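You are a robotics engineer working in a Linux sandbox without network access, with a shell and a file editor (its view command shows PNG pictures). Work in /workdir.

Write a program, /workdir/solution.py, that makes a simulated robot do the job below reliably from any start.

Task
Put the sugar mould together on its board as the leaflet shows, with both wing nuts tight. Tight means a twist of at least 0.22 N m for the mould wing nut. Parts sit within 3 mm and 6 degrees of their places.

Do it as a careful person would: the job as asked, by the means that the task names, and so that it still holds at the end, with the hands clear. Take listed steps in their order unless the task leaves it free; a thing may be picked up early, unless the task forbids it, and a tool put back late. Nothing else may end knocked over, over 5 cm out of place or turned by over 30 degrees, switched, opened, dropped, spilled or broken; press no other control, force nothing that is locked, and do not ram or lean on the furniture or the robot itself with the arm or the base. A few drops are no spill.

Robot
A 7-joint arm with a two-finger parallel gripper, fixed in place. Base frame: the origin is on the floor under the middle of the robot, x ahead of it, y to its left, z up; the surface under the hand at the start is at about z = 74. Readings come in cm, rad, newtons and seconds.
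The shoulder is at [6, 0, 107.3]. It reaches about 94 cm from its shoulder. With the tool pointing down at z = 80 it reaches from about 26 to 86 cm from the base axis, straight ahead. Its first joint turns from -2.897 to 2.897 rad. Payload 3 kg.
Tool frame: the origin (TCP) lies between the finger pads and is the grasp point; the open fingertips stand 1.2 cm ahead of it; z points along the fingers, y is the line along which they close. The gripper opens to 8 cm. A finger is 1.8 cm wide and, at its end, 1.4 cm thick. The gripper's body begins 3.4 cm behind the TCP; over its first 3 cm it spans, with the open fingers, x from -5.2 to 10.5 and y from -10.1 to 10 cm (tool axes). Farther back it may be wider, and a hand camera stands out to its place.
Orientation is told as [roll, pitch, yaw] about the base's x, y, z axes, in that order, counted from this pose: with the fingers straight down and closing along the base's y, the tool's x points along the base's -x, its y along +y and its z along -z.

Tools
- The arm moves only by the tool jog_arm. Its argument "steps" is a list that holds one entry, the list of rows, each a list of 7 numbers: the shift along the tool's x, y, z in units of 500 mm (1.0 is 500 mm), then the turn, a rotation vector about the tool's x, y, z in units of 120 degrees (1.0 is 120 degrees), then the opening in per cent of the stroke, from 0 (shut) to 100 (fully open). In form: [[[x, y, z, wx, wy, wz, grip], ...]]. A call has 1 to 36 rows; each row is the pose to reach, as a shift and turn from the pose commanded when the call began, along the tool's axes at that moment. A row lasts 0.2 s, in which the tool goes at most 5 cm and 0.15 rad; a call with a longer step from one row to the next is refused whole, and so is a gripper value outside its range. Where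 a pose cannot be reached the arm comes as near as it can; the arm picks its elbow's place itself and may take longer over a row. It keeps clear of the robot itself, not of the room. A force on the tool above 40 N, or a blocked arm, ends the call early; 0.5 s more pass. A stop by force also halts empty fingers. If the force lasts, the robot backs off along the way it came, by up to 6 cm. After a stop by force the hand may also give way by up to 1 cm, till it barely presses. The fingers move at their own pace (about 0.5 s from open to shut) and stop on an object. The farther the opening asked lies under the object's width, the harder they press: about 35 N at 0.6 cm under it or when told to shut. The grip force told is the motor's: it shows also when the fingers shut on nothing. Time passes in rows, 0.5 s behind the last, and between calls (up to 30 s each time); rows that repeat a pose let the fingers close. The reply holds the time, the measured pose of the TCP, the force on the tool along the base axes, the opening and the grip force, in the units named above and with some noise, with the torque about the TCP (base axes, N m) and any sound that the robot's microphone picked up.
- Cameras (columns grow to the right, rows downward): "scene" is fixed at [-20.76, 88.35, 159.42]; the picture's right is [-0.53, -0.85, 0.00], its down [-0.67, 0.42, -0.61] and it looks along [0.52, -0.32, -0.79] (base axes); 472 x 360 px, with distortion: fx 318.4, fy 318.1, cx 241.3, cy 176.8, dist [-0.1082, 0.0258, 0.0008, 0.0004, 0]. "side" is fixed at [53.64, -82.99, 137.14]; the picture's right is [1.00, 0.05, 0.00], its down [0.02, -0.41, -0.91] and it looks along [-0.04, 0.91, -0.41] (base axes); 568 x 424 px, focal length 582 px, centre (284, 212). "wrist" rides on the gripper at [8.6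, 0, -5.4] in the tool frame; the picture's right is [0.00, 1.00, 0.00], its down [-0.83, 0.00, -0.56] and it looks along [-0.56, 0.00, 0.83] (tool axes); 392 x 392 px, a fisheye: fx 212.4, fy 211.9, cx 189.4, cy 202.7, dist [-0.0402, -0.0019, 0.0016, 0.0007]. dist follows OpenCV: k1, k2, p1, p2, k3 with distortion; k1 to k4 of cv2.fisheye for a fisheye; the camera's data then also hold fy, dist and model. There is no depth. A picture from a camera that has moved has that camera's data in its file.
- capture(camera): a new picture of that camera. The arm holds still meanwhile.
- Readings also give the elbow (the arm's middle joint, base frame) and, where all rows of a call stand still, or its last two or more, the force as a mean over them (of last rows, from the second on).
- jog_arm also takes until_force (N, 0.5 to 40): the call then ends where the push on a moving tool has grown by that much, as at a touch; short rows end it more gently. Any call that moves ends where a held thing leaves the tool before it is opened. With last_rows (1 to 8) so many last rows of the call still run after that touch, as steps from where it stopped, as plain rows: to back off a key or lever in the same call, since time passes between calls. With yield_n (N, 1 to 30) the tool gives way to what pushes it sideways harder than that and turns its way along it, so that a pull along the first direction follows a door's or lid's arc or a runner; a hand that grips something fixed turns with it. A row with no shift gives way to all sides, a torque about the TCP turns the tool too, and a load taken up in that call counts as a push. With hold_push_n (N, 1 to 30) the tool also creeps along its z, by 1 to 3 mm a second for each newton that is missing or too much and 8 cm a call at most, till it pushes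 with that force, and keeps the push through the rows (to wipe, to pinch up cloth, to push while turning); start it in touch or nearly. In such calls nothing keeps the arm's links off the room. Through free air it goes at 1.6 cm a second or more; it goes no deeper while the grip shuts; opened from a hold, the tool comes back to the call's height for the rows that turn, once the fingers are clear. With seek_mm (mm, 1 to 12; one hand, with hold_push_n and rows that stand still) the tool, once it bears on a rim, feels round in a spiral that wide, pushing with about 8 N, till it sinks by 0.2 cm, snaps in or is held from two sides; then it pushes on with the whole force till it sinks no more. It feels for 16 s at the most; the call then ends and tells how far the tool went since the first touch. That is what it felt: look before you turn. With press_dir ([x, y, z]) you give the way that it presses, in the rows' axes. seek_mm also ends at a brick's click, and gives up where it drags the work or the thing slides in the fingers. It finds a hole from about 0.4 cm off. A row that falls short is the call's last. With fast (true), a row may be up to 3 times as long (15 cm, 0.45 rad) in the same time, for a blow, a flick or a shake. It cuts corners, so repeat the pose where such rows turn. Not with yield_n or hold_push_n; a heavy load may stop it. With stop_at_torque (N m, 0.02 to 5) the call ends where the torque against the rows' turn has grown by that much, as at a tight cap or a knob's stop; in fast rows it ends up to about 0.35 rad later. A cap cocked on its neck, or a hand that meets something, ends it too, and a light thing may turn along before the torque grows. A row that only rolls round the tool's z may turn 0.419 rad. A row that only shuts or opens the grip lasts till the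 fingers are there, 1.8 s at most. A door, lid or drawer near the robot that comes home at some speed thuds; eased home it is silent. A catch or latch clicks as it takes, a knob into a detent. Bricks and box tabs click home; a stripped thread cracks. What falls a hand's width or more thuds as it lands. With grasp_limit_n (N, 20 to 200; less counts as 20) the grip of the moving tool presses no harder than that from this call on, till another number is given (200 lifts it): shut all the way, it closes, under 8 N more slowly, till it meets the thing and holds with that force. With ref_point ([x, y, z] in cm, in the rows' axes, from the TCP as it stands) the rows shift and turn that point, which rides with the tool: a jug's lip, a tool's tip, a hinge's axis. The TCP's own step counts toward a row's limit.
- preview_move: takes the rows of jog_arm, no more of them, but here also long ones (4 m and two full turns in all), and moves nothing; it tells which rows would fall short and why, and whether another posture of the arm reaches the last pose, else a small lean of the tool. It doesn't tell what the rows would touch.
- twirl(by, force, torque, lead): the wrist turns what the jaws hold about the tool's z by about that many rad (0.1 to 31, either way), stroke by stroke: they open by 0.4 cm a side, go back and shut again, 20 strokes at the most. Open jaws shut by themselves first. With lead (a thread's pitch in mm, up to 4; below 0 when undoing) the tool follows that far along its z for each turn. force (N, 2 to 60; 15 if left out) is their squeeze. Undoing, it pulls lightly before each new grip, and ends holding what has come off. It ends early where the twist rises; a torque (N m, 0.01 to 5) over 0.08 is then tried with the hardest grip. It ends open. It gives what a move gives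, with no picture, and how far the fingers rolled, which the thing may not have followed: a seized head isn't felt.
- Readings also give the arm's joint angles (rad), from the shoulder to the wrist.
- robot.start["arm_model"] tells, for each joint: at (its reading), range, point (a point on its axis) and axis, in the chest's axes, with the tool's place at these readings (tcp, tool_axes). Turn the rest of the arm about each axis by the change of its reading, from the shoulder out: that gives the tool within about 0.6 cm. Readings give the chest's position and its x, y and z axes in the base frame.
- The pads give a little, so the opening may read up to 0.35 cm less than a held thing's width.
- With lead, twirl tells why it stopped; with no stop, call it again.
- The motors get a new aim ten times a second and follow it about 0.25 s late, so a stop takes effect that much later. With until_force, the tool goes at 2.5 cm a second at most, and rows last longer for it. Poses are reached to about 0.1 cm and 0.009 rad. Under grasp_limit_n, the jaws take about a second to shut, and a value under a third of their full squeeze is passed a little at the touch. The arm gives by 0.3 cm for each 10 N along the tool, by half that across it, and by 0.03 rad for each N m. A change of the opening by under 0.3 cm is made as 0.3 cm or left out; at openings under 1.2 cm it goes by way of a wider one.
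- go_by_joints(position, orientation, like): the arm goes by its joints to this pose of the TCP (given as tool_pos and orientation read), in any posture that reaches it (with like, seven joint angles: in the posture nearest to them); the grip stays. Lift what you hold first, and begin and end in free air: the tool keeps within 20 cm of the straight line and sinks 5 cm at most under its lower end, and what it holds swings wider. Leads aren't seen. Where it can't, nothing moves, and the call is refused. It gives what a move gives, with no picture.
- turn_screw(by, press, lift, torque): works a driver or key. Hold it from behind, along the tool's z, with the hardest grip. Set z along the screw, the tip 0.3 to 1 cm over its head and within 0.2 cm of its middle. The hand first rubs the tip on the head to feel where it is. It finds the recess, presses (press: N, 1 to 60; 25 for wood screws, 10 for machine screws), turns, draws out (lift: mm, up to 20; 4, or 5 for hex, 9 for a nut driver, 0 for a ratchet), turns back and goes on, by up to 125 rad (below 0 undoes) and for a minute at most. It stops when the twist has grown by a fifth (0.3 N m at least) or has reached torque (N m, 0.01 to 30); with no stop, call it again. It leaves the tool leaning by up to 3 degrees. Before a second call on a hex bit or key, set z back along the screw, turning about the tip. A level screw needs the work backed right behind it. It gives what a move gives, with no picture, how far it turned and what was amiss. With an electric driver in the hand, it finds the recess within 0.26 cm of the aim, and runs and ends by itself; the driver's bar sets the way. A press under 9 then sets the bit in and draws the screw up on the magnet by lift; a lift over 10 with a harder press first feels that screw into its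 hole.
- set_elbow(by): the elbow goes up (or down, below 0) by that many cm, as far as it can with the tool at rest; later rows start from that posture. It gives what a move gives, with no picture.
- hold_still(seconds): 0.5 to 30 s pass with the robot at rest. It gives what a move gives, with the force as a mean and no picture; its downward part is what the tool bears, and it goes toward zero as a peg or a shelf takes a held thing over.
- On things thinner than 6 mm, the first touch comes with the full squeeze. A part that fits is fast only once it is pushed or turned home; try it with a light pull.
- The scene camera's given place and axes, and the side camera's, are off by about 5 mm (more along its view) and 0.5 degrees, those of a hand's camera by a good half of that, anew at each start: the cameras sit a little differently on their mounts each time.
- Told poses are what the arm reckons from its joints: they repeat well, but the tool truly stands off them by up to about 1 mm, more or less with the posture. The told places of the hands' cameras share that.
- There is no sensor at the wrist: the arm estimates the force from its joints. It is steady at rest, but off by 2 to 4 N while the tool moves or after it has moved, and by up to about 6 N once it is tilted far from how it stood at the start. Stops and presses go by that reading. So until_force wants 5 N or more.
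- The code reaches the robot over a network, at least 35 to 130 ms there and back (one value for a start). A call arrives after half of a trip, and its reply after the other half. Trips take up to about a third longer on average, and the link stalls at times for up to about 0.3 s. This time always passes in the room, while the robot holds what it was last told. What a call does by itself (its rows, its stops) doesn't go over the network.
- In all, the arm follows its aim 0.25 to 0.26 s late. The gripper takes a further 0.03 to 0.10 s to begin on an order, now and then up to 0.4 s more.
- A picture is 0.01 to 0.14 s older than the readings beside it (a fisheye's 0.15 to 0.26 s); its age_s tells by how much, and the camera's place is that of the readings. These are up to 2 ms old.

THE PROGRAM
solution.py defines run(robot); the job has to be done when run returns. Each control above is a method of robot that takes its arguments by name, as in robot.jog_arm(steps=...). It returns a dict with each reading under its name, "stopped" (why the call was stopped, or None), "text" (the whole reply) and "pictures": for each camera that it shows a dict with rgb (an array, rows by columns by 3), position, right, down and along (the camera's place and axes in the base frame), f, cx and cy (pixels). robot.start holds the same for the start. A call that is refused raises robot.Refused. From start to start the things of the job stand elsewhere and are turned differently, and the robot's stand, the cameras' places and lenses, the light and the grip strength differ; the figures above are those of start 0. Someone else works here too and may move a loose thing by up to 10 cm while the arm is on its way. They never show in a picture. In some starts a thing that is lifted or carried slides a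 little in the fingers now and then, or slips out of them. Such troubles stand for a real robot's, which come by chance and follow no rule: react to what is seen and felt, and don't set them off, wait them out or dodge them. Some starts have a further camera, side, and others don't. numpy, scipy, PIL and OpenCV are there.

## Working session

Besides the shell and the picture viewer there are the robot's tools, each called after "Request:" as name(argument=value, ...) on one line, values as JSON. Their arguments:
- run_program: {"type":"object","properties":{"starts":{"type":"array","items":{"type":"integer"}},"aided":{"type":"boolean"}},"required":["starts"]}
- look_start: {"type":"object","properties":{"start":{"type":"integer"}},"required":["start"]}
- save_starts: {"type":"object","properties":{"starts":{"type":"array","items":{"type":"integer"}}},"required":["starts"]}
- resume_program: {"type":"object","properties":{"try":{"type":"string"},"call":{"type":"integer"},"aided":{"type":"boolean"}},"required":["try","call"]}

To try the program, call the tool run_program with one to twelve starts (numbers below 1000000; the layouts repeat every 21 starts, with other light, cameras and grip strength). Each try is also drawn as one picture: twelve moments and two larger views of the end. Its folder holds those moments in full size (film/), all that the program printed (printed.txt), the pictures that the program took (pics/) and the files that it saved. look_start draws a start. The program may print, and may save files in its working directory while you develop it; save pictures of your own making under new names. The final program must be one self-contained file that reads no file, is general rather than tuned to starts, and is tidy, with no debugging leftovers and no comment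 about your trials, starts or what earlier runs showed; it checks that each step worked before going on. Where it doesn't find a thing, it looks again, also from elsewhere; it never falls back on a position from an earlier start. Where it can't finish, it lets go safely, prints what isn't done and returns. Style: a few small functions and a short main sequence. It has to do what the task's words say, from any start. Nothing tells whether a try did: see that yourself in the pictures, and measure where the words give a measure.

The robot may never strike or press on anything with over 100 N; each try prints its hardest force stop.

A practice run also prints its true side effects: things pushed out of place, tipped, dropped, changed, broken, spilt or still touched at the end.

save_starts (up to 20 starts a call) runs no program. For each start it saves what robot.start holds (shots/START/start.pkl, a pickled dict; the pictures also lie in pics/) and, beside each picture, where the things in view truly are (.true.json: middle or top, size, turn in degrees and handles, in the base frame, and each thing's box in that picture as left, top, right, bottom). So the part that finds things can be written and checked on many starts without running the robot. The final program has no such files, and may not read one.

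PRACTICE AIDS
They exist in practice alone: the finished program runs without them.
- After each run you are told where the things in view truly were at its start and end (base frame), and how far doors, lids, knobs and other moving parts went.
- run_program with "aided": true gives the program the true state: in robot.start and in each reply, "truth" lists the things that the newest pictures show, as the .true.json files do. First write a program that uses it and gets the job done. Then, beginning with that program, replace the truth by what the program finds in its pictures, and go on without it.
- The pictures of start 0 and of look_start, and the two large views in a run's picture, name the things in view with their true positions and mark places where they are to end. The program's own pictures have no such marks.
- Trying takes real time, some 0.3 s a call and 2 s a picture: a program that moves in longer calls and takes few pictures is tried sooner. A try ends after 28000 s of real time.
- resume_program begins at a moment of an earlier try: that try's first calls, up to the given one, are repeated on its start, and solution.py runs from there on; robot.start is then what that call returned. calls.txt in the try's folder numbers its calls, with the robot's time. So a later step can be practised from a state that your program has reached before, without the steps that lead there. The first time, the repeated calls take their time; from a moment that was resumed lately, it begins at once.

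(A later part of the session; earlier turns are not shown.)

```bash
cd /workdir; sed -n 1,520p solution.py
```

```text
"""Assembles the sugar mould: rails, pegs, end blocks, slats, combs, clamp bars, wing nuts.

Lengths are in cm and angles in rad. A pose is a 4 x 4 matrix in the base frame.
"""
import contextlib
import copy
import functools
import itertools
from dataclasses import dataclass

import cv2
import numpy as np
from numpy.linalg import inv, norm
from scipy import ndimage
from scipy.spatial import ConvexHull, cKDTree
from scipy.spatial.transform import Rotation

PI = np.pi
TABLE = 74.0
SHOULDER = np.array([6.0, 0.0, 107.3])
LEVEL = np.eye(3)
FINGERS_DOWN = np.diag([-1.0, 1.0, -1.0, 1.0])


# ---------------------------------------------------------------- poses

def pose(place=(0, 0, 0), axes=LEVEL):
    T = np.eye(4)
    T[:3, :3], T[:3, 3] = axes, place
    return T


def shift(x=0.0, y=0.0, z=0.0):
    return pose((x, y, z))


def turn(axis, angle):
    return pose(axes=Rotation.from_euler(axis, angle).as_matrix())


def nudge(six):
    """The pose given by a shift and a rotation vector."""
    return pose(six[:3], cv2.Rodrigues(np.array(six[3:], float))[0])


def gap(A, B):
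    """The shift and rotation vector that lead from pose A to pose B, in A's axes."""
    D = inv(A) @ B
    return np.r_[D[:3, 3], Rotation.from_matrix(D[:3, :3]).as_rotvec()]


def apply(T, points):
    return np.asarray(points) @ T[:3, :3].T + T[:3, 3]


def flat(x, y, yaw=0.0, z=TABLE):
    return shift(x, y, z) @ turn("z", yaw)


def raised(T, by):
    return shift(z=by) @ T


def spun(T, angle, spot=(0, 0, 0)):
    """The pose T, turned about the upright through a spot given in its own frame."""
    return shift(*apply(T, spot)) @ turn("z", angle) @ shift(*-apply(T, spot)) @ T


def tipped(T, turning, foot):
    """The pose T, turned by a rotation vector about the point foot."""
    return nudge(np.r_[foot, turning]) @ shift(*-foot) @ T


def stands(T):
    """Whether a wooden part at this pose stands on its end."""
    return abs(T[2, 0]) > 0.9


def wrap(angle):
    return (angle + PI) % (2 * PI) - PI


def unit(v):
    return v / (norm(v, axis=-1, keepdims=True) + 1e-12)


def bearing(point):
    return np.arctan2(point[..., 1] - SHOULDER[1], point[..., 0] - SHOULDER[0])


def heading_of(T):
    """Where the pose's x axis points, seen from above."""
    return np.arctan2(T[1, 0], T[0, 0])


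def line(poses, step):
    """Poses that lead in even steps from the first pose through the others."""
    path = []
    for A, B in zip(poses, poses[1:]):
        way = gap(A, B)
        n = int(max(norm(way[:3]) / step, norm(way[3:]) / 0.12)) + 1
        path += [A @ nudge(way * (i + 1) / n) for i in range(n)]
    return path


# ---------------------------------------------------------------- shapes

def box(xs, ys, zs):
    return np.array(list(itertools.product(xs, ys, zs)), float)


def lathe(*rings, x=0.0, y=0.0):
    """A round piece about the z axis; each ring is (radius, height)."""
    a = np.arange(24) * PI / 12
    return np.vstack([np.c_[x + r * np.cos(a), y + r * np.sin(a), np.full(24, z)] for r, z in rings])


def lands(half, notches):
    """What is left of the span -half..half between the notches (middle, width)."""
    cuts = sorted([-half, half] + [m + s * w / 2 for m, w in notches for s in (-1, 1)])
    return list(zip(cuts[::2], cuts[1::2]))


def both(half):
    return -half, half


def mirrored(values):
    return sorted({sign * value for value in values for sign in (-1, 1)})


class Shape:
    """A union of convex pieces, with points sampled along its edges and the rims of its holes."""

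    def __init__(self, pieces, holes=(), step=0.25):
        hulls = [ConvexHull(p) for p in pieces]
        self.faces = [np.unique(h.equations.round(6) + 0.0, axis=0) for h in hulls]
        self.corners = np.vstack(pieces)
        self.low, self.high = self.corners.min(0), self.corners.max(0)
        self.middle = (self.low + self.high) / 2
        rows = np.vstack([self.edges(h, step) for h in hulls] + [self.rim(*h) for h in holes])
        p, a, b = rows[:, :3], rows[:, 6:9], rows[:, 9:]
        buried = self.holds(p + 0.02 * a - 0.01 * b) | self.holds(p + 0.02 * b - 0.01 * a) | self.holds(p + 0.02 * (a + b))
        self.points, self.tangents, self.face_a, self.face_b = np.hsplit(rows[~buried], 4)

    def joined(self, other, T):
        """This shape together with another that lies at T."""
        both_, R = copy.copy(self), T[:3, :3].T
        both_.faces = self.faces + [f @ inv(T) for f in other.faces]
        both_.points = np.vstack([self.points, apply(T, other.points)])
        for name in ("tangents", "face_a", "face_b"):
            setattr(both_, name, np.vstack([getattr(self, name), getattr(other, name) @ R]))
        return both_

    def cloud(self):
        """Points on the edges and faces, for keeping clear of the shape."""
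        grid = box(*[np.linspace(a, b, int((b - a) / 1.2) + 2) for a, b in zip(self.low, self.high)])
        return np.vstack([self.points[::2], self.corners, grid[self.distance(grid) < 0.01]])

    def core(self):
        """Points well inside the shape."""
        grid = box(*[np.linspace(a, b, 9) for a, b in zip(self.low, self.high)])
        return grid[self.distance(grid) < -0.1]

    def resting(self, T):
        """The pose, turned like T, in which the shape rests on a level top with its middle over the origin."""
        T = pose(axes=T[:3, :3])
        return shift(*-apply(T, self.middle)[:2], -apply(T, self.corners)[:, 2].min()) @ T

    @staticmethod
    def edges(hull, step):
        rows = []
        for i, neighbours in enumerate(hull.neighbors):
            for k, j in enumerate(neighbours):
                a, b = hull.equations[i, :3], hull.equations[j, :3]
                if j > i and a @ b < 0.9999:
                    p, q = hull.points[np.delete(hull.simplices[i], k)]
                    n = max(1, round(norm(q - p) / step))
                    rows += [np.r_[p + (q - p) * (m + 0.5) / n, unit(q - p), a, b] for m in range(n)]
        return np.array(rows)

    @staticmethod
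    def rim(x, y, z, radius):
        out = np.array([(np.cos(a), np.sin(a), 0) for a in np.arange(16) * PI / 8])
        up = np.tile([0.0, 0.0, 1.0], (16, 1))
        return np.c_[[x, y, z + 0.015] + radius * out, np.cross(up, out), up, -out]

    def holds(self, points):
        return np.any([(points @ f[:, :3].T + f[:, 3]).max(1) < 0 for f in self.faces], axis=0)

    def hides(self, eye, points):
        """Which of the points lie behind this shape, as seen from the eye."""
        hidden = np.zeros(len(points), bool)
        for f in self.faces:
            start, slope = f[:, :3] @ eye + f[:, 3], (points - eye) @ f[:, :3].T + 1e-12
            cross = -start / slope
            hidden |= np.where(slope < 0, cross, 0).max(1, initial=0) < np.where(slope > 0, cross, 1).min(1, initial=1)
        return hidden

    def distance(self, points):
        """The distance of each point from the shape (about; below zero inside)."""
        return np.min([(points @ f[:, :3].T + f[:, 3]).max(1) for f in self.faces], axis=0)


def hand_pieces(opening):
    """The gripper's convex pieces in the tool frame: two fingers, body, boxes, the arm's last link."""
    pieces = []
    for s in (-1, 1):
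        def slab(y0, y1, z):
            return box(both(1.0), (s * (opening / 2 + y0), s * (opening / 2 + y1)), [z])
        pieces += [np.vstack([slab(0, 1.45, 1.15), slab(0, 1.45, -0.85)]),
                   np.vstack([slab(0.8, 1.5, -0.85), slab(1.7, 2.6, -2.5)]),
                   np.vstack([slab(0.9, 2.6, -2.5), slab(0.9, 2.6, -3.6)])]
    body = np.vstack([box(both(x), both(10.3), [z]) for x, z in ((1.9, -3.4), (2.6, -5.5), (3.2, -11.5))])
    return pieces + [body, box((-5.3, -2.6), both(2.5), (-8.6, -4.6)), box((7.9, 11.1), both(1.5), (-8.6, -5.1)),
                     lathe((4.6, -11.0), (5.2, -16.0), (5.2, -27.5))]


@functools.lru_cache(None)
def hand(opening):
    """The fingers and the rest of the gripper, as two shapes."""
    pieces = hand_pieces(opening)
    return Shape(pieces[:6], step=50), Shape(pieces[6:], step=50)


# Each part has its origin under its middle, with x along its length. A peg's origin is under its head.
DECK, GROOVE, STUD_TOP = 2.4, 2.0, 7.6        # heights over the table: board's top, grooves' floor, studs' tips
RAIL_Y, STUD_X, PEG_X, COMB_Y = 7.9, 13.4, 6.3, 2.4
SLAT_XS = (-8.4, -4.2, 0.0, 4.2, 8.4)

BOARD = Shape([box(both(17.0), both(10.5), (0, GROOVE))]
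              + [box(both(17.0), ys, (GROOVE, DECK)) for ys in lands(10.5, [(y, 2.38) for y in both(RAIL_Y)])]
              + [box((s * 15.7, s * 17.0), (y - 1.19, y + 1.19), (GROOVE, DECK)) for s in (-1, 1) for y in both(RAIL_Y)],
              [(x, y, GROOVE, 0.47) for x in both(PEG_X) for y in both(RAIL_Y)], step=0.4)
STUDS = Shape([lathe((0.4, DECK), (0.4, STUD_TOP), x=x) for x in both(STUD_X)])
RAIL = Shape([box(both(15.6), (-1.1, 0.5), (0, 3.2))]
             + [box(xs, (0.5, 1.1), (0, 3.2))
                for xs in lands(15.6, [(x, 0.95) for x in SLAT_XS] + [(x, 2.55) for x in both(STUD_X)])],
             [(x, 0, 3.2, 0.5) for x in both(PEG_X)])
BLOCK = Shape([box(both(7.325), (-1.2, 0.52), (0, 2.8))]
              + [box(xs, (0.52, 1.2), (0, 2.8)) for xs in lands(7.325, [(x, 1.0) for x in both(COMB_Y)])],
              [(0, 0, 2.8, 0.53)])
SLAT = Shape([box(both(7.325), both(0.395), (0, 1.35))]
             + [box(xs, both(0.395), (1.35, 2.8)) for xs in lands(7.325, [(x, 1.0) for x in both(COMB_Y)])])
COMB = Shape([box(both(12.8), both(0.395), (1.45, 2.8))]
             + [box(xs, both(0.395), (0, 1.45)) for xs in lands(12.8, [(x, 1.0) for x in SLAT_XS])])
BAR = Shape([box(both(9.9), both(1.3), (0.8, 2.0))] + [box((s * 9.15, s * 9.9), both(1.3), (0, 0.8)) for s in (-1, 1)],
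            [(0, 0, 2.0, 0.54)])
PEG = Shape([lathe((0.9, 0), (0.9, 1.6)), lathe((0.44, 0), (0.44, -4.0), (0.26, -4.33))], step=0.15)
WING = ((0.75, 0.27), (1.91, 0.92), (2.1, 1.62), (1.9, 2.19), (1.3, 2.19), (0.75, 1.15))
FACET = 0.245                                 # gripped this much askew, the wing tips lie flat on the pads
NUT = Shape([lathe((0.84, 0), (0.84, 1.17))]
            + [np.array([(s * x, y, z) for x, z in WING for y in both(0.175)]) for s in (-1, 1)], [(0, 0, 1.17, 0.41)], 0.15)
LEAFLET = Shape([box(both(21.0), (0, 29.7), (-0.3, 0))], step=0.5)       # leans back; origin at its lower edge
LEAFLET_FOOT = Shape([box(both(21.0), both(1.0), (0, 0.5))])
PEG_STAND = Shape([box(both(4.0), both(4.0), (0, 2.4))])
ROBOT_FOOT = lathe(*[(11.0, z) for z in np.arange(TABLE, 120, 3.0)], x=SHOULDER[0])


@dataclass(eq=False)
class Kind:
    """A kind of part. slack holds six freedoms in the base's axes, slide in the part's own."""
    name: str
    shape: Shape
    colour: str
    seats: list                 # its places in the board's frame
    turns: int                  # in how many ways, turned about the upright, it fits a place
    stops: tuple                # heights over its seat where it is lined up, and the last one, where it is let go
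    rests: list                 # how it can be turned when it lies loose; the usual way comes first
    slack: tuple = (0.5, 0.5, 0.1, 0.005, 0.005, 0.05)      # how far a coarse sighting may be off
    slide: tuple = (0.5, 0.1, 0.2, 0.02, 0.08, 0.015)       # how far it may be off in the fingers

    @property
    def round(self):
        return self.turns > 2

    @property
    def thin(self):
        return self.shape in (SLAT, COMB)


SIDES = [turn("x", n * PI / 2) for n in range(4)]
ROLLS = [turn("zx", (n * PI / 10, PI / 2)) for n in (0, -1, 1)]        # a lying nut rolls onto a facet of its hub
NOD = 0.55                                                             # or tips by this much onto its wings

RAILS = Kind("side rail", RAIL, "brown", [flat(0, RAIL_Y, PI, GROOVE), flat(0, -RAIL_Y, 0, GROOVE)], 1, (1.4, 0), SIDES)
PEGS = Kind("locking peg", PEG, "yellow", [shift(x, y, 5.2) for y in (RAIL_Y, -RAIL_Y) for x in both(PEG_X)], 24, (5.2, 3.0),
            [turn("x", 1.462), SIDES[2]], (0.5, 0.5, 0.04, 0.01, 0.01, 0.2), (0.1, 0.15, 0.15, 0.05, 0.02, 0))
BLOCKS = Kind("end block", BLOCK, "rust", [flat(s * STUD_X, 0, s * PI / 2, DECK) for s in (-1, 1)], 1, (6.0, 3.5, 0), SIDES)
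SLATS = Kind("cross slat", SLAT, "beech", [flat(x, 0, PI / 2, DECK) for x in SLAT_XS], 2, (3.6, 0), SIDES[:3])
COMBS = Kind("long comb", COMB, "rust", [shift(0, y, DECK) for y in both(COMB_Y)], 2, (3.6, 0), SIDES[:3])
BARS = Kind("clamp bar", BAR, "red", [flat(x, 0, PI / 2, 4.4) for x in both(STUD_X)], 2, (3.3, 0), SIDES[:3])
NUTS = Kind("wing nut", NUT, "yellow", [shift(x, 0, 6.4) for x in both(STUD_X)], 24, (2.0, 0.8),
            ROLLS + [turn("x", PI / 2 + NOD), SIDES[0]], (0.5, 0.5, 0.04, 0.07, 0.07, 0.2), (0.15, 0.2, 0.15, 0.12, 0.06, 0.06))
KINDS = (RAILS, PEGS, BLOCKS, SLATS, COMBS, BARS, NUTS)


@dataclass(eq=False)
class Part:
    kind: Kind
    pose: np.ndarray

    @property
    def cloud(self):
        return apply(self.pose, self.kind.shape.cloud)

    @property
    def foot(self):
        """The point under its middle, level with its lowest corner."""
        return np.r_[apply(self.pose, self.kind.shape.middle)[:2], self.cloud[:, 2].min()]

    def settlings(self):
        """Its pose, and those into which it may have rolled or tipped."""
        T, axis, down = self.pose, self.pose[:3, 2], np.array([0, 0, -0.8])
        if self.kind is not NUTS:
            return [T] + [tipped(T, lean * axis, self.foot) for lean in both(0.055) if self.kind.thin and stands(T)]
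        rolled = [tipped(T, n * PI / 10 * axis, T[:3, 3] + down) for n in (0, -1, 1)]
        nod = NOD * unit(np.cross(axis, down)) * np.sign(axis[2] + NOD / 2)
        return rolled + [tipped(U, nod, apply(U, (0, 0, 1.2)) + down) for U in rolled]

    def overlaps(self, other):
        return np.mean(other.kind.shape.distance(apply(inv(other.pose), self.cloud)) < 0.1) > 0.25


# ---------------------------------------------------------------- pictures and fitting

# log(red / green), log(green / blue) and log(brightness), each counted from the table's
TINTS = {"table": (0, 0, 0), "brown": (0.41, -0.04, -0.15), "rust": (0.72, 0.09, 0.15), "red": (1.03, -0.11, 0.35),
         "beech": (0.44, 0.2, 0.65), "yellow": (0.42, 0.56, 0.5), "deck": (0.34, 0.02, 0.45), "pale": (0.22, -0.06, 0.8)}
GROUND = ("table", "deck", "pale")
WRIST_CAMERA = shift(8.62, 0, -5.41) @ turn("xz", (-0.597, PI / 2))       # as it is told, in the tool frame


class View:
    """One picture with its camera. The wrist camera's needs the jaws' opening; mount corrects its told pose."""

    def __init__(self, picture, opening=None, mount=np.eye(4)):
        self.rgb = picture["rgb"].astype(np.float32)
        self.told = pose(picture["position"], np.c_[picture["right"], picture["down"], picture["along"]])
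        self.focal = np.array([picture["f"], picture.get("fy", picture["f"])])
        self.centre = np.array([picture["cx"], picture["cy"]])
        self.dist = np.r_[picture.get("dist", []), np.zeros(5)]
        self.fisheye = picture.get("model") == "fisheye"
        self.tool, self.mount = self.told @ inv(WRIST_CAMERA), mount
        self.hand = None if opening is None else Shape(hand_pieces(opening)[:7], step=50)

    @property
    def camera(self):
        return self.told @ self.mount

    def pixels(self, seen):
        """Pixel positions of points given in the camera's axes."""
        k, r = self.dist, np.hypot(seen[..., 0], seen[..., 1]) + 1e-9
        if self.fisheye:
            a = np.arctan2(r, seen[..., 2])
            bent = a * (1 + np.polyval([k[3], k[2], k[1], k[0], 0], a * a))
        else:
            a = np.minimum(r / np.maximum(seen[..., 2], 1e-3), 1.5)
            bent = a * (1 + np.polyval([k[4], k[1], k[0], 0], a * a))
        return self.centre + self.focal * seen[..., :2] * (bent / r)[..., None]

    def project(self, points):
        return self.pixels(apply(inv(self.camera), points))

    @staticmethod
    def sample(px, image, how=cv2.INTER_LINEAR):
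        return cv2.remap(image, px.astype(np.float32), None, how)

    def colours(self):
        """For each of the known colours, a picture of how likely each pixel is to have it."""
        red, green, blue = np.log(cv2.GaussianBlur(self.rgb, (0, 0), 0.7) + 6).transpose(2, 0, 1)
        tint = np.dstack([red - green, green - blue, (red + green + blue) / 3])
        lit = tint[(tint[..., 2] > 3) & (tint[..., 1] > 0)]
        tint -= np.median(lit[lit[:, 0] < np.percentile(lit[:, 0], 5) + 0.08], axis=0)
        odds = {name: 1 / (1 + (((tint - t) / (0.07, 0.06, 0.5)) ** 2).sum(2)) ** 4 for name, t in TINTS.items()}
        total = sum(odds.values())
        return {name: (o / total).astype(np.float32) for name, o in odds.items()}

    def shows(self, points):
        """Which points (base frame) lie inside the picture and not behind the gripper."""
        px = self.project(points)
        inside = ((px > 4) & (px < np.array(self.rgb.shape[1::-1]) - 5)).all(1)
        if self.fisheye:
            inside &= norm(px - self.centre, axis=1) < 0.93 * self.focal[0]
        if self.hand:
            to_tool = inv(self.tool)
            inside &= ~self.hand.hides(apply(to_tool, self.camera[:3, 3]), apply(to_tool, points))
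        return inside


def in_sight(view, points, others):
    """Which of the points the view shows, in front of the others: (shape, pose)."""
    clear = view.shows(points)
    for other, U in others:
        clear &= ~other.hides(apply(inv(U), view.camera[:3, 3]), apply(inv(U), points))
    return clear


def hue(part, views, others=()):
    """How much of the part's colour the views show where it is thought to be."""
    core = apply(part.pose, part.kind.shape.core)
    odds = [v.sample(v.project(core[None]), v.colours[part.kind.colour])[0][in_sight(v, core, others)] for v in views]
    return sum(map(np.sum, odds)) / max(sum(map(len, odds)), 1)


def outline(view, shape, T, others=(), outer=False):
    """Indices of the shape's edge points that the view shows, if the shape lies at T. outer: its silhouette only."""
    eye = apply(inv(T), view.camera[:3, 3])
    sight = unit(eye - shape.points)
    a, b = (sight * shape.face_a).sum(1), (sight * shape.face_b).sum(1)
    crease = ((shape.face_a * shape.face_b).sum(1) < 0.6) & (a > 0)
    index = np.flatnonzero((a * b < 0) | (crease & (not outer)))
    lifted = shape.points[index] + 0.02 * (shape.face_a[index] + shape.face_b[index])
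    return index[in_sight(view, apply(T, lifted), others) & ~shape.hides(eye, lifted - 50 * outer * sight[index])]


def find_edges(view, shape, T, index, reach, ground=()):
    """Looks across each edge, within reach (cm), for the sharpest change of colour or for where the ground begins.

    Gives the edge points, the picture's normals there, the pixels found and the contrast.
    """
    points = shape.points[index]
    px = view.project(apply(T, points))
    along = unit(view.project(apply(T, points + 0.02 * shape.tangents[index])) - px)
    across = along[:, ::-1] * [1, -1]
    outward = view.project(apply(T, points + 0.02 * (shape.face_a + shape.face_b)[index])) - px
    across[(across * outward).sum(1) < 0] *= -1
    span = np.clip(reach * view.focal[0] / norm(apply(T, points) - view.camera[:3, 3], axis=1), 1.6, 20)
    steps = np.arange(-np.ceil(span.max()) - 2, np.ceil(span.max()) + 2.1, 0.5)
    ray = px[:, None] + steps[:, None] * across[:, None]
    image = sum(view.colours[colour] for colour in ground) if ground else view.rgb
    profile = sum(view.sample(ray + s * along[:, None], image, cv2.INTER_CUBIC) for s in (-0.8, 0, 0.8)) / 3
    slope = ndimage.gaussian_filter1d(profile, 1.2, axis=1, order=1) * 2
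    if ground:
        slope = slope * (slope > 0.1)
    else:
        slope = np.sqrt((slope ** 2).sum(2) + 3 * ((slope - slope.mean(2, keepdims=True)) ** 2).sum(2))
        slope /= profile.mean((1, 2))[:, None] + 15
    peak = (slope >= np.roll(slope, 1, 1)) & (slope > np.roll(slope, -1, 1)) & (abs(steps) <= span[:, None])
    merit = np.sqrt(slope) * peak * np.exp(-0.7 * (steps / span[:, None]) ** 2)
    best, rows = merit.argmax(1).clip(1, len(steps) - 2), np.arange(len(px))
    left, top, right = (slope[rows, best + d] for d in (-1, 0, 1))
    offset = steps[best] + 0.25 * ((left - right) / (left - 2 * top + right - 1e-9)).clip(-1, 1)
    contrast = top * (merit.max(1) > 0)
    pairs = cKDTree(px).query_pairs(6, output_type="ndarray")
    i, j = np.r_[pairs, pairs[:, ::-1]].T
    apart = abs(((px[j] - px[i]) * across[i]).sum(1))
    contrast[i[(apart > 0.5) & (apart < 2.2) & (abs((along[i] * along[j]).sum(1)) > 0.97)]] *= 0.2
    return points, across, px + offset[:, None] * across, contrast


def fit(shape, T, views, spread, reaches=(0.3, 0.15, 0.06), others=(), ground=(), axes=None, mount_spread=(0,) * 6):
    """Moves the shape from pose T till its edges lie on those in the views. Gives the pose and the share that do.

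    spread is how far each of the six freedoms may be off, in the shape's own axes or in the given ones. With
    ground, the longer reaches look for the silhouette against these colours. With mount_spread the views' camera
    mount is fitted too.
    """
    spread, state, mounts = np.r_[spread, mount_spread], np.zeros(12), [view.mount for view in views]
    free, pivot = np.flatnonzero(spread), T if axes is None else pose(apply(T, shape.middle), axes)
    rest = inv(pivot) @ T

    def misses(state):
        placed, moved = pivot @ nudge(state[:6]) @ rest, nudge(state[6:])
        return np.concatenate([((view.pixels(apply(inv(view.told @ mount @ moved) @ placed, p)) - px) * n).sum(1)
                               for view, mount, (p, n, px, _) in found])

    for reach in reaches:
        placed, found, against = pivot @ nudge(state[:6]) @ rest, [], ground if reach > 0.35 else ()
        for view, mount in zip(views, mounts):
            index = outline(view, shape, placed, others, bool(against))
            if len(index) > 5:
                found.append((view, mount, find_edges(view, shape, placed, index, reach, against)))
        if not found:
            return T, 0.0
        contrast = np.concatenate([edges[3] for _, _, edges in found])
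        trust = np.clip(contrast / 0.25, 0, 1) ** 2
        for _ in range(4):
            miss = misses(state)
            J = np.array([misses(state + 1e-4 * np.eye(12)[k]) - miss for k in free]).T / 1e-4
            scale = max(0.3, 4 * reach, 1.2 * np.median(abs(miss[trust >= min(0.1, trust.max())])))
            weight = trust / (1 + (miss / (1.5 * scale)) ** 2) ** 2 / (3 * scale) ** 2
            H = J.T @ (J * weight[:, None]) + np.diag(spread[free] ** -2.0)
            state[free] -= np.linalg.solve(H, J.T @ (weight * miss) + state[free] / spread[free] ** 2)
        for view, mount in zip(views, mounts):
            view.mount = mount @ nudge(state[6:])
    return pivot @ nudge(state[:6]) @ rest, np.mean((abs(misses(state)) < 0.7) & (contrast > 0.05))


def search(shape, guesses, enough, *options):
    """Fits from one guess after the other till a share is enough. A later fit has to be clearly better to count."""
    T, share = fit(shape, guesses[0], *options)
    for guess in guesses[1:]:
        if share < enough:
            T, share = max((T, share), fit(shape, guess, *options), key=lambda f: f[1] + 0.05 * (f[0] is T))
    return T, share


# ---------------------------------------------------------------- finding things

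class Chart:
    """A map of a patch of the table, seen from above; xs and ys are its limits in the given frame."""

    def __init__(self, views, frame, xs, ys, cell=0.2):
        self.views, self.frame, self.cell = views, frame, cell
        self.x, self.y = np.meshgrid(*[low + cell * np.arange(5 * round((high - low) / cell / 5)) for low, high in (xs, ys)])
        self.free = np.ones(self.x.shape, bool)         # the cells where things are to be looked for

    def cells(self, height):
        return apply(self.frame, np.dstack([self.x, self.y, np.full_like(self.x, height)]))

    def paint(self, colours, height):
        """How well the views agree that each cell has one of these colours at this height. Steep views count most."""
        coarse, agree, weights = self.cells(height)[2::5, 2::5], 0, 1e-4
        for view in self.views:
            seen = ndimage.minimum_filter(view.shows(coarse.reshape(-1, 3)).reshape(coarse.shape[:2]), 3)
            steep = unit(view.camera[:3, 3] - coarse)[..., 2].clip(0)
```

```bash
cd /workdir; sed -n 521,1040p solution.py
```

```text
            px, weight = (cv2.resize(a.astype(np.float32), None, fx=5, fy=5) for a in (view.project(coarse), seen * steep ** 6))
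            agree = agree + weight * np.log1p(6 * view.sample(px, sum(view.colours[c] for c in colours)))
            weights = weights + weight
        return np.expm1(agree / weights) / 6

    def match(self, painted, shape, rest, count, rim=1.3):
        """The places where the resting shape's outline best fits the paint, as (score, pose)."""
        reach = int((norm(shape.corners, axis=1).max() + rim) / self.cell) + 1
        spots = np.dstack(np.meshgrid(*[np.arange(-reach, reach + 1) * self.cell] * 2, 0.0))
        inside = shape.hides(apply(inv(rest), (0, 0, 1e4)), apply(inv(rest), spots.reshape(-1, 3)))
        inside = inside.reshape(spots.shape[:2])
        away = ndimage.distance_transform_edt(~inside) * self.cell
        around = (away > 0.25) & (away < rim)
        stencil = (inside / inside.sum() - around / around.sum()).astype(np.float32)
        best, yaws = np.full_like(painted, -1), np.zeros_like(painted)
        for yaw in np.arange(0, 2 * PI, 2.5 / reach):
            turning = cv2.getRotationMatrix2D((reach, reach), -np.degrees(yaw), 1)
            score = cv2.filter2D(painted, -1, cv2.warpAffine(stencil, turning, stencil.shape))
            yaws[score > best], best = yaw, np.maximum(best, score)
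        peaks = np.argwhere(best == ndimage.maximum_filter(best, int(3 / self.cell)))
        peaks = sorted(map(tuple, peaks), key=lambda p: -best[p])[:count]
        return [(best[p], self.frame @ flat(self.x[p], self.y[p], yaws[p], 0) @ rest) for p in peaks]


def near(views, T, radius=30):
    return [v for v in views if norm(v.camera[:2, 3] - T[:2, 3]) < radius] or views


def pin_down(kind, T, views, others, askew):
    """Fits a part that was coarsely sighted at T, also turned end for end. Gives (pose, share)."""
    slack, axes = ((0.7, 0.7, 0.7, 0.15 if kind.round else 0.03, 0.15, 0.15), None) if askew else (kind.slack, LEVEL)
    turned = [] if kind.turns == 2 and T[2, 2] > 0.9 else [spun(T, PI, kind.shape.middle)]
    fits = [fit(kind.shape, U, near(views, T), slack, (1.0, 0.5, 0.2, 0.08), others, GROUND, axes) for U in [T] + turned]
    return max(fits, key=lambda f: f[1])


def find_leaflet(chart):
    """The leaflet, by its lower edge behind the board."""
    paper = chart.paint(["pale", "deck"], 0.2) * (chart.y > 12) * (abs(chart.x) < 45)
    T = chart.match(paper, LEAFLET_FOOT, shift(), 1, rim=2.5)[0][1]
    if T[:3, 1] @ chart.frame[:3, 1] < 0:
        T = T @ turn("z", PI)
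    T = T @ shift(0, -1.0, 0.2) @ turn("x", PI / 3)
    return fit(LEAFLET, T, chart.views, (1, 0.5, 0.5, 0.05, 0.03, 0.03), (1.5, 0.8, 0.4, 0.15), ground=["table"])[0]


def sight_parts(chart, free, kind, rest, level, count):
    """The places where parts of this kind may lie, turned like rest, on a top at this level: (score, pose)."""
    rest = kind.shape.resting(rest)
    top = min(apply(rest, kind.shape.corners)[:, 2].max(), 0.9 if kind.round else 9)
    painted = chart.paint([kind.colour], level + top) * free
    return [(score, raised(T, level)) for score, T in chart.match(painted, kind.shape, rest, count) if score > 0.25]


# ---------------------------------------------------------------- the arm

class Joints:
    """The arm's kinematics, for many postures at once."""

    def __init__(self, start):
        model, chest = start["arm_model"], pose(start["chest position"], np.transpose(start["chest axes"]))
        self.at, self.tool = np.array(model["at"]), chest @ pose(model["tcp"], np.transpose(model["tool_axes"]))
        self.low, self.high = np.transpose(model["range"])
        self.points, self.axes = apply(chest, model["point"]), unit(np.array(model["axis"]) @ chest[:3, :3].T)

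    def forward(self, q):
        """The tool's pose, a point on each joint's axis, and the axes."""
        T, points, axes = np.tile(np.eye(4), (len(q), 1, 1)), [], []
        for angle, point, axis in zip((q - self.at).T, self.points, self.axes):
            points.append(T[:, :3, :3] @ point + T[:, :3, 3])
            axes.append(T[:, :3, :3] @ axis)
            step = np.tile(np.eye(4), (len(q), 1, 1))
            step[:, :3, :3] = Rotation.from_rotvec(np.outer(angle, axis)).as_matrix()
            step[:, :3, 3] = point - step[:, :3, :3] @ point
            T = T @ step
        return T @ self.tool, np.stack(points, 1), np.stack(axes, 1)

    def inverse(self, tools, seeds=None):
        """Elbow-up postures for these tool poses, and how far each keeps from the arm's limits (below 0: none)."""
        tools = np.array(tools)
        if seeds is None:
            azimuth = bearing(tools[:, :3, 3])
            heading = np.arctan2(tools[:, 1, 1] - tools[:, 1, 0], tools[:, 0, 1] - tools[:, 0, 0]) - PI / 4
            middle = (self.low[6] + self.high[6]) / 2
            seeds = np.tile([0, 0.3, 0, 1.8, 0, 1.1, 0], (len(tools), 1))
            seeds[:, 0], seeds[:, 6] = azimuth, middle + wrap(azimuth - heading - middle)
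        q, ease = np.array(seeds), np.array([1, 1, 0.1, 1, 1, 1, 1])
        for _ in range(30):
            T, points, axes = self.forward(q)
            twist = Rotation.from_matrix(tools[:, :3, :3] @ T[:, :3, :3].transpose(0, 2, 1)).as_rotvec()
            miss = np.c_[tools[:, :3, 3] - T[:, :3, 3], 20 * twist]
            J = np.dstack([np.cross(axes, T[:, None, :3, 3] - points), 20 * axes]) * ease[:, None]
            step = (J @ np.linalg.solve(J.transpose(0, 2, 1) @ J + np.eye(6), miss[..., None]))[..., 0] * ease
            q = np.clip(q + step / np.maximum(1, abs(step).max(1, keepdims=True) / 0.4), self.low, self.high)
        margin = np.minimum(q - self.low, self.high - q)
        margin[:, 3] = np.minimum(margin[:, 3], q[:, 3] - 0.47)
        return q, np.where(norm(miss, axis=1) < 0.1, margin.min(1), -1.0)


class Arm:
    """Moves the robot and keeps what it last told."""

    def __init__(self, robot):
        self.robot, self.mount, self.bias, self.grip = robot, np.eye(4), np.zeros(3), 8.0
        self.held = None                    # the part in the fingers, in the tool's frame
        self.origin = None                  # where it was taken from
        self.note(robot.start)
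        self.joints = Joints(robot.start)

    def note(self, reply):
        self.reply, self.opening, self.q = reply, reply["gripper_width"], np.array(reply["joint angles"])
        self.tool = shift(*reply["tool_pos"] + self.bias) @ turn("xyz", reply["orientation"]) @ FINGERS_DOWN
        return not reply["stopped"] and "out of reach" not in reply["text"]

    def follow(self, path, **options):
        """Goes through the poses, one to a row. False if the arm was stopped or fell short."""
        for first in range(0, len(path), 36):
            steps = [gap(self.tool, T) for T in path[first:first + 36]]
            rows = [[*s[:3] / 50, *s[3:] / np.radians(120), self.grip / 0.08] for s in steps]
            if not self.note(self.robot.jog_arm(steps=[np.array(rows).tolist()], **options)):
                return False
        return True

    def move(self, *poses, step=2.5, **options):
        """Goes in straight lines through the poses and comes to rest."""
        return self.follow(line([self.tool, *poses], step) + [poses[-1]], **options)

    def swing(self, postures, end):
        """Goes by the joints through the postures to the end pose, in stages as short as it takes."""
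        T, half = end @ FINGERS_DOWN, len(postures) // 2
        if abs(postures[-1] - postures[0]).max() < 1.8:
            with contextlib.suppress(self.robot.Refused):
                return self.note(self.robot.go_by_joints(
                    position=(T[:3, 3] - self.bias).tolist(), like=postures[-1].tolist(),
                    orientation=Rotation.from_matrix(T[:3, :3]).as_euler("xyz").tolist()))
        if half < 2:
            return self.move(end)
        return self.swing(postures[:half + 1], self.joints.forward(postures)[0][half]) and self.swing(postures[half:], end)

    def roll(self, angle, step=0.4, **options):
        """Turns about the tool's z."""
        turns = np.linspace(0, angle, int(abs(angle) / step) + 2)[1:]
        return self.follow([self.tool @ turn("z", a) for a in turns], **options)

        self.grip = opening
        return self.follow([self.tool] * 4)

    def settle(self, goal, spot):
        """Brings a spot (tool frame) close to where the goal has it: the motors take their aim in coarse steps."""
        self.move(goal, step=1.0)
        for slack in np.linspace(0.02, 0.06, 9):
            miss = apply(goal, spot) - apply(self.tool, spot)
            yaw = Rotation.from_matrix(goal[:3, :3] @ self.tool[:3, :3].T).as_rotvec()[2]
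            if norm(miss[:2]) < slack and abs(yaw) < 0.005:
                break
            self.move(shift(*miss) @ spun(self.tool, yaw * (abs(yaw) >= 0.005), spot))

    def look(self):
        """Takes a picture. Its camera's pose also tells the tool's more exactly than the readings do."""
        view = View(self.robot.capture(camera="wrist")["pictures"]["wrist"], self.opening, self.mount)
        self.tool, self.bias = view.tool, self.bias + (view.tool - self.tool)[:3, 3]
        return view


# ---------------------------------------------------------------- planning

HOVER = 5.5


@dataclass(eq=False)
class Grip:
    """A way to take a part. The poses are the tool's, in the part's frame: as it waits, comes, and then holds."""
    cost: float
    width: float
    opening: float
    wait: np.ndarray
    come: np.ndarray
    hold: np.ndarray


def release(kind, width):
    """How far the fingers open to let go of a part in the mould."""
    return round(width + (1.8 if kind.round else 0.8), 1)


def grips_on_wood(part, quarters, most_lean):
    """Across two faces, from the part's top or from a side so many quarter turns round from it.

    Pitch and lean are for parts that lie far out, close in or hemmed in. A hand that leans far stays short of a thin
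    part, which the farther finger then tips toward the other.
    """
    kind, (length, half, top) = part.kind, part.kind.shape.high
    offsets = {RAILS: (0, 2.1, 4.2, 6.3, 8.4, 10.5), BLOCKS: (0, 3.9, 5.0), SLATS: (0, 1.0, 4.0, 4.9),
               COMBS: (2.1, 6.3, 10.3), BARS: (0, 2.5, 5.0)}[kind]
    deep = 0.6 if kind is BARS else top / 2
    section = shift(z=top - deep) @ turn("x", quarters * PI / 2)
    half, deep = (deep, half) if quarters % 2 else (half, deep)
    leans = [lean for lean in (0, 0.16, 0.32, 0.48, 0.53) if lean <= most_lean]
    pitches = np.arange(-2, 5 if stands(part.pose) else 4) * 0.2
    for x, end, pitch, lean in itertools.product(mirrored(offsets), (0, PI), pitches, mirrored(leans)):
        height = max(deep - 0.3 + 0.5 * abs(pitch), 1.15 * np.cos(pitch) + abs(np.sin(pitch)) + 0.15 - deep)
        over, short = section @ turn("z", end) @ shift(x, 0, height), 2.4 * lean * (half < 0.5 and abs(lean) > 0.2)
        hold, leaning = over @ turn("y", -pitch) @ FINGERS_DOWN, turn("yx", (-pitch, lean)) @ FINGERS_DOWN
        come, above = (over @ shift(0, -short, abs(lean - 0.2 * short) + up) @ leaning for up in (0, HOVER))
        wait = come @ shift(z=-HOVER) if stands(part.pose) else above
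        near_end = apply(inv(hold) @ over, (-length - x, 0, deep - height))
        unseen = kind is not RAILS and near_end[0] - 8.6 > 0.25 * (near_end[2] + 5.4)
        cost = (0.15 if kind is RAILS else 0.3) * abs(x) + 2 * abs(pitch) + 10 * abs(lean) + 3 * unseen
        for play in (1.5, 0.8):
            yield Grip(cost + 0.4 / play, 2 * half, round(2 * half + play + abs(2 * lean + short / 2), 1), wait, come, hold)


def round_grip(part, cost, middle, width, opening, heading, slant, lean=0.0):
    """A grip at this point on a peg's or nut's axis, as deep as the table allows."""
    axis, opening, by_tips = part.pose[:3, 2], round(opening, 1), part.kind is NUTS and width > 4
    across = unit(np.cross(axis, (0, 0, 1)))
    if by_tips:
        across = part.pose[:3, 0] * (1 if part.pose[:3, 0] @ across > 0 else -1)
    frame = pose(apply(part.pose, (0, 0, middle)), np.c_[-axis, across, np.cross(across, axis)])
    tool = frame @ turn("z", heading) @ turn("x", lean) @ turn("y", -slant) @ FINGERS_DOWN
    tool, steep = tool @ shift(np.clip(tool[2, 0], -0.45, 0.45)), max(-tool[2, 2], 0.01)
    floor = part.pose[2, 3] - 0.9 if TABLE + 2 < part.pose[2, 3] < TABLE + 6.5 else TABLE
    back = max(0.2, (floor + 0.3 * steep - apply(tool, hand(opening)[0].corners)[:, 2].min()) / steep)
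    tool, up = tool @ shift(z=-back), unit((0, 0, 1) - tool[2, 1] * tool[:3, 1])
    cost += 100 * (steep < 0.6 or back > (0.95 if by_tips else 1.05))
    return Grip(cost, width, opening, *inv(part.pose) @ [shift(*HOVER * up) @ tool, tool, tool])


def grips_to_upend(part):
    """A peg by its head, a nut by its wing tips; the fingers slant toward the end that has to go down.

    The camera judges a nut poorly if it looks along the nut's axis.
    """
    middle, width, skews = (0.8, 1.8, [0]) if part.kind is PEGS else (1.65, 4.1, both(FACET))
    for slant, end, skew, play in itertools.product((0, 0.15, 0.3, 0.45, 0.58, 0.7, 1.1, 1.5), (0, PI), skews, (1.5, 0.8)):
        cost = 2 * max(0, 0.7 - slant) + 0.4 / play + 4 * (part.kind is NUTS and end == 0 and slant < 1)
        yield round_grip(part, cost, middle, width, width + play, end + skew, slant * np.cos(end))


def grips_to_fetch(part):
    """Any grip that serves to carry a lying peg or nut: (cost, point on its axis, width, span to clear, heading)."""
    holds = ([(0, 0.8, 1.8, 1.8, 0), (0.7, -1.4, 0.9, 0.9, 0), (1.0, -2.9, 0.9, 0.9, 0)] if part.kind is PEGS else
             [(0, 1.65, 4.1, 4.1, skew) for skew in both(FACET)] + [(1.0, 0.7, 1.45, 2.8, PI / 2)])
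    for (cost, middle, width, span, heading), end, slant, lean, play in itertools.product(
            holds, (0, PI), np.arange(-2, 5) * 0.18, (0, -0.15, 0.15), (1.4, 0.7)):
        if not lean or span < 3:
            extra = 2 * abs(slant) + 10 * abs(lean) + 0.4 / play
            yield round_grip(part, cost + extra, middle, width, span + play, heading + end, slant, lean)


def fingertips_at(place, heading, pitch):
    """The tool pose that brings the lower end of the fingers to this place."""
    return flat(*place[:2], heading, place[2]) @ turn("y", -pitch) @ FINGERS_DOWN @ shift(-0.85 * np.sign(pitch), 0, -1.15)


def grips_to_scoop(part):
    """A lying peg by its ends, or a nut by its wing tips, with the fingertips on the table."""
    axis, middle, width, skews = (2, -1.4, 6.0, [0]) if part.kind is PEGS else (0, 1.65, 4.0, both(FACET))
    (x, y, z), heading = apply(part.pose, (0, 0, middle)), np.arctan2(*part.pose[1::-1, axis])
    for end, skew, pitch, play in itertools.product(both(PI / 2), skews, np.arange(-2, 5) * 0.18, (1.4, 0.7)):
        tool = raised(fingertips_at((x, y, TABLE), heading + end + skew, pitch), 0.1 + 0.15 * abs(pitch))
        cost = 0.5 + 2 * abs(pitch) + 0.4 / play + 100 * (z > TABLE + 1.2)
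        yield Grip(cost, width, width + play, *inv(part.pose) @ [raised(tool, HOVER), tool, tool])


def touches(part, way):
    """Ways to drive the part this way with the shut fingers: from behind or, less surely, by pressing on its top."""
    cloud = part.cloud
    top = cloud[cloud[:, 2] > cloud[:, 2].max() - 0.2].mean(0)
    for n, pitch in itertools.product(range(12), (0, 0.3, 0.5, 0.7)):
        on_top, behind = (fingertips_at(place, np.arctan2(way[1], way[0]) + n * PI / 6, pitch)
                          for place in (top, part.foot + (0, 0, 0.35)))
        while hand(0)[0].distance(apply(inv(behind), cloud)).min() < 0.4:
            behind = shift(*-0.2 * way) @ behind
        for cost, tool in [(4, on_top)] + [(0, behind)] * (n % 3 == 0):
            yield Grip(cost + 3 * pitch, 0, 0, *inv(part.pose) @ [raised(tool, HOVER), tool, tool])


def top_side(part):
    """How many quarter turns about its length a wooden part has fallen over."""
    if part.kind.round or stands(part.pose):
        return 0
    return max(range(4), key=lambda n: (part.pose @ turn("x", n * PI / 2))[2, 2])


def grips_to_fit(part):
    """The grips with which the part can go straight into the mould."""
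    if part.kind.round:
        return grips_to_upend(part)
    return [] if top_side(part) else grips_on_wood(part, 0, 0.2 if part.kind.thin else 0.5)


def grips_to_move(part):
    """The grips with which the part can be carried. One that stands in a notch would jam if it were twisted."""
    if part.kind.round:
        return [*grips_to_fetch(part), *grips_to_scoop(part)]
    return grips_to_fit(part) if stands(part.pose) else grips_on_wood(part, top_side(part), 0.6)


def room(tool, opening, obstacles, wrist, floor=TABLE):
    """How far the fingers, and how far the hand and wrist, keep from things and from the floor."""
    obstacles = obstacles[norm(obstacles - tool[:3, 3], axis=1) < 40]
    close = apply(inv(tool), obstacles[norm(obstacles - tool[:3, 3], axis=1) < 32])
    fingers, body = (min(shape.distance(points).min(initial=9), apply(tool, shape.corners)[:, 2].min() - floor)
                     for shape, points in zip(hand(opening), (close[norm(close, axis=1) < 9], close)))
    return fingers, min(body, min(norm(obstacles - wrist, axis=1).min(initial=20), wrist[2] - TABLE) - 7)


def lifted(T, height):
    """The pose T, raised to this height and so far drawn into reach."""
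    out, rise = T[:2, 3] - SHOULDER[:2], max(0, height - T[2, 3])
    return shift(*unit(out) * np.clip(np.clip(norm(out), 36, 72) - norm(out), -rise / 2, rise / 2), rise) @ T


def effort(joints, tools, openings, obstacles, waits=None):
    """The cost of working at each of these tool poses, and of getting there; infinite where it can't be done."""
    q, margin = joints.inverse(tools)
    for higher in (raised(tools, 5) if waits is None else waits, [lifted(T, T[2, 3] + 14) for T in tools]):
        margin = np.minimum(margin, joints.inverse(higher, q)[1])
    wrists, costs = joints.forward(q)[1][:, 5], np.full(len(q), np.inf)
    for i in np.flatnonzero(margin > 0.03):
        fingers, body = room(tools[i], openings[i], obstacles, wrists[i])
        space = min(5 * fingers, body)
        if space > 0.3:
            costs[i] = 0.15 / margin[i] + 0.7 / min(space, 2)
    return costs


def choose(joints, part, grips, goals, obstacles, limit, surcharges=0):
    """The best way, at a cost under the limit, to take the part and bring it to one of the goals: (cost, grip, goal)."""
    grips, best, surcharges = sorted(grips, key=lambda g: g.cost), (limit, None, None), np.zeros(len(goals)) + surcharges
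    while grips and grips[0].cost + surcharges.min(initial=limit) + 1 < best[0]:
        batch, grips = grips[:24], grips[24:]
        taking = effort(joints, part.pose @ [g.come for g in batch], [g.opening for g in batch], obstacles,
                        part.pose @ [g.wait for g in batch])
        ways = [(g.cost + t + s, g, goal) for g, t in zip(batch, taking) for goal, s in zip(goals, surcharges)
                if g.cost + t + s + 0.5 < best[0]]
        if ways:
            setting = effort(joints, np.array([goal @ g.hold for _, g, goal in ways]),
                             [release(part.kind, g.width) for _, g, _ in ways], obstacles)
            best = min([best] + [(c + s, g, goal) for (c, g, goal), s in zip(ways, setting)], key=lambda w: w[0])
    return best


def direct_move(joints, bench, parts, goals, limit):
    """The best way to bring one of the parts straight to one of the goals: (part, grip, goal) or None."""
    ways = [(*choose(joints, part, grips_to_fit(part), goals, bench.obstacles(part), limit), part) for part in parts]
    _, grip, goal, part = min(ways, key=lambda w: w[0])
    return grip and (part, grip, goal)


def relay_move(joints, bench, parts, goals, limit):
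    """A way to lay one of the parts down anew, or stand a fallen one on its end, so that it can go on to a goal."""
    for part in parts:
        obstacles, fallen = bench.obstacles(part), top_side(part)
        for places in bench.end_places(part) if fallen else bench.places(part):
            laid = [Part(part.kind, T) for T in places]
            onward = [choose(joints, p, grips_to_fit(p), goals, obstacles, 9 if fallen else 5) for p in laid]
            surcharges = [cost - 1.5 if grip else np.inf for cost, grip, _ in onward]
            _, grip, goal = choose(joints, part, grips_to_move(part), places, obstacles, limit, surcharges)
            if grip:
                return part, grip, goal


def clearing_move(joints, bench, part):
    """Any way to lay the part down anew or, if it is hemmed in, to take away its nearest neighbour."""
    gaps = {other: cKDTree(other.cloud).query(part.cloud)[0].min() for other in bench.loose}
    for other in sorted(gaps, key=gaps.get):
        for places in bench.places(other) if gaps[other] < 4 else []:
            _, grip, goal = choose(joints, other, grips_to_move(other), places, bench.obstacles(other), 16)
            if grip:
                return other, grip, goal


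def slide_move(joints, bench, part):
    """The best way to slide a hemmed-in or far-off part to where it can be gripped."""
    obstacles, table = bench.obstacles(part), cKDTree(bench.spots[:, :2])

    def space(T):
        return part.kind.shape.distance(apply(inv(T), obstacles)).min()

    def toil(touch, T):
        return touch.cost + effort(joints, (T @ touch.hold)[None], [0], obstacles)[0]

    ways, least = [(np.inf, None)], min(space(part.pose) - 0.1, 0.5)
    directions = 12 if part.kind.round else 2 if part.kind.thin and not top_side(part) else 4
    for angle in heading_of(part.pose) + np.arange(directions) * 2 * PI / directions:
        way = np.array([np.cos(angle), np.sin(angle), 0])
        options = list(touches(part, way))
        costs = effort(joints, part.pose @ [t.hold for t in options], [0] * len(options), obstacles)
        touch = options[np.argmin(costs + [t.cost for t in options])]
        for distance in range(16):
            slid = Part(part.kind, shift(*distance * way) @ part.pose)
            if space(slid.pose) < least or np.isinf(toil(touch, slid.pose)):
                break
            if distance in (3, 6, 10, 15) and table.query(slid.pose[:2, 3])[0] < 8:
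                cost = choose(joints, slid, grips_to_move(slid), [lifted(slid.pose, TABLE + 20)], obstacles, 10)[0]
                ways.append((cost + touch.cost + 0.1 * distance - 0.3 * min(space(slid.pose), 4), (part, touch, slid.pose)))
    return min(ways, key=lambda w: w[0])[1]


def plan(joints, bench, kind, seat):
    """The next move toward filling the seat: (part, grip, goal, whether the goal is the seat)."""
    goals = [bench.board @ raised(seat, kind.stops[-1]) @ turn("z", 2 * PI * i / kind.turns) for i in range(kind.turns)]
    parts = [part for part in bench.loose if part.kind is kind]
    if not parts:
        raise Mishap("no %s was found" % kind.name)
    for limit in (6, 16):
        if move := direct_move(joints, bench, parts, goals, limit):
            return *move, True
        if move := relay_move(joints, bench, parts, goals, limit):
            return *move, False
    for free, part in itertools.product((clearing_move, slide_move), parts):
        if move := free(joints, bench, part):
            return *move, False
    raise Mishap("no way was found to take the %s" % kind.name)


# ---------------------------------------------------------------- what is known of the table

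def off_board(chart):
    return (abs(chart.x) > 17.5) | (abs(chart.y) > 11)


class Bench:
    def __init__(self):
        self.board = None                   # its pose
        self.seated = []                    # parts in the mould, in the board's frame
        self.loose = []                     # parts on the table
        self.others = np.empty((0, 3))      # points on the leaflet, the racks and the peg stand
        self.spots = np.empty((0, 3))       # points on the bare table, away from its edges
        self.doubted = []                   # places at which a close look did not find a part
        self.surveys = 0

    def mould(self):
        return functools.reduce(lambda shape, p: shape.joined(p.kind.shape, p.pose), self.seated, BOARD)

    def obstacles(self, *but):
        mould = np.vstack([BOARD.cloud, STUDS.cloud] + [p.cloud for p in self.seated])
        return np.vstack([apply(self.board, mould), self.others, ROBOT_FOOT] + [p.cloud for p in self.loose if p not in but])

    def way_off(self, point):
        """The shift that leads from this point past the nearer end of the board; none if it lies beside the board."""
        x, y, _ = apply(inv(self.board), point)
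        return self.board[:3, 0] * np.sign(x) * (22 - abs(x)) * (abs(x) < 17 and abs(y) < 10.5)

    def free_spots(self, count):
        """Some spots, apart from each other, with room around them and in easy reach."""
        edges = ConvexHull(self.spots[:, :2]).equations
        inland = -(self.spots[:, :2] @ edges[:, :2].T + edges[:, 2]).max(1)
        gaps = np.minimum(cKDTree(self.obstacles()[:, :2]).query(self.spots[:, :2])[0], inland + 4)
        merit, spots = gaps.clip(0, 11) - 0.2 * abs(norm(self.spots[:, :2] - SHOULDER[:2], axis=1) - 55), []
        for _ in range(count):
            spots.append(self.spots[merit.argmax()])
            merit[norm(self.spots - spots[-1], axis=1) < 12] -= 100
        return spots

    def places_at(self, spot, part, rests):
        """The poses in which the part has room to rest at this spot."""
        shape, obstacles, table = part.kind.shape, self.obstacles(part), cKDTree(self.spots[:, :2])
        poses = [flat(*spot[:2], bearing(spot) + n * PI / 4, self.board[2, 3]) @ shape.resting(rest)
                 for rest in rests for n in range(8)]
        return [T for T in poses if table.query(apply(T, shape.corners)[:, :2])[0].max() < 2.5
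                and shape.distance(apply(inv(T), obstacles)).min() > 2]

    def places(self, part):
        """Sets of poses in which the part can be laid down anew, as it lies or, from its end, upright.

        A nut goes on a clamp bar: on the table it would roll till one wing tip is out of reach.
        """
        kind, bars = part.kind, [self.board @ p.pose for p in self.seated if p.kind is BARS]
        if kind is NUTS and bars:
            rests = [NUT.resting(roll @ turn("z", PI * (part.pose[2, 1] < 0))) for roll in ROLLS[1:]]
            return [[bar @ flat(x, 0, yaw, BAR.high[2]) @ rest
                     for bar, x, yaw, rest in itertools.product(bars, both(4.9), both(PI / 2), rests)]]
        rest = turn("z", -np.arctan2(part.pose[1, 2], part.pose[0, 2])) @ part.pose if kind.round else SIDES[-top_side(part)]
        return [self.places_at(spot, part, [rest]) for spot in self.free_spots(4)]

    def end_places(self, part):
        """Sets of poses in which a wooden part can stand on its end. A thin one needs the notch of an empty seat."""
        kind = part.kind
        if not kind.thin:
            return [self.places_at(spot, part, [turn("y", a) for a in both(PI / 2)]) for spot in self.free_spots(4)]
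        rests = [kind.shape.resting(turn("yz", a)) for a in itertools.product(both(PI / 2), (0, PI))]
        return [[self.board @ seat @ shift(x) @ rest for x in both(kind.shape.high[0] - 1.4) for rest in rests]
                for seat in self.vacant(kind)]

    def claim(self, kind, seat):
        """Takes a loose part that lies in this seat already off the list. Gives it, in the board's frame, or None."""
        for part in self.loose:
            off = inv(self.board @ seat) @ part.pose
            along = 1 if kind.round else abs(off[0, 0]) if kind.turns == 2 else off[0, 0]
            if part.kind is kind and norm(off[:2, 3]) < 0.3 and off[2, 3] < kind.stops[-1] + 0.3 and min(along, off[2, 2]) > 0.99:
                self.loose.remove(part)
                return Part(kind, seat @ flat(0, 0, heading_of(off), off[2, 3]) if kind is NUTS else seat)

    def vacant(self, kind):
        return kind.seats[sum(p.kind is kind for p in self.seated):]

    def sightings(self, chart, kind, fallen):
        """Where loose parts of this kind may be: (credit, pose, askew). Fallen ones may lie any way up, and on things."""
        count, in_rack, table = len(self.vacant(kind)), 0.2 * kind.thin, chart.free & off_board(chart)
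        for score, T in sight_parts(chart, table, kind, kind.rests[0], in_rack, count + 2):
            yield 0.25 + score / 2, T, False
        yield from [(0.5, T, False) for p in self.loose if p.kind is kind and p.pose[2, 3] > TABLE + 5 for T in p.settlings()]
        if fallen:
            alike = np.vstack([p.cloud for p in self.seated if p.kind.colour == kind.colour] + [np.full(3, 999)])
            free = chart.free & (cKDTree(alike[:, :2]).query(np.dstack([chart.x, chart.y]), distance_upper_bound=1)[0] > 0.7)
            for rest, level in itertools.product(kind.rests, (0, 1.2, DECK, 5.2, 6.6)[:3 + 2 * bool(self.seated)]):
                for score, T in sight_parts(chart, free if level >= DECK else table, kind, rest, level, count + 1):
                    yield 0.15 * (level == 0) + score / 2, T, level > 0
            yield from [(0.2, self.board @ raised(kind.seats[-count], h), False) for h in {0, kind.stops[-1]}]

    def candidates(self, chart, kind, lost):
        """The sightings that a fit bears out, as (merit, part). A lost part has likely not turned much."""
        fallen, mould = bool(lost) and lost.kind is kind, [(self.mould(), self.board)]
        for credit, T, askew in self.sightings(chart, kind, fallen):
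            T, share = pin_down(kind, T, chart.views, mould * fallen, askew)
            if share > 0.3 and hue(Part(kind, T), near(chart.views, T), mould * fallen) > 0.3:
```

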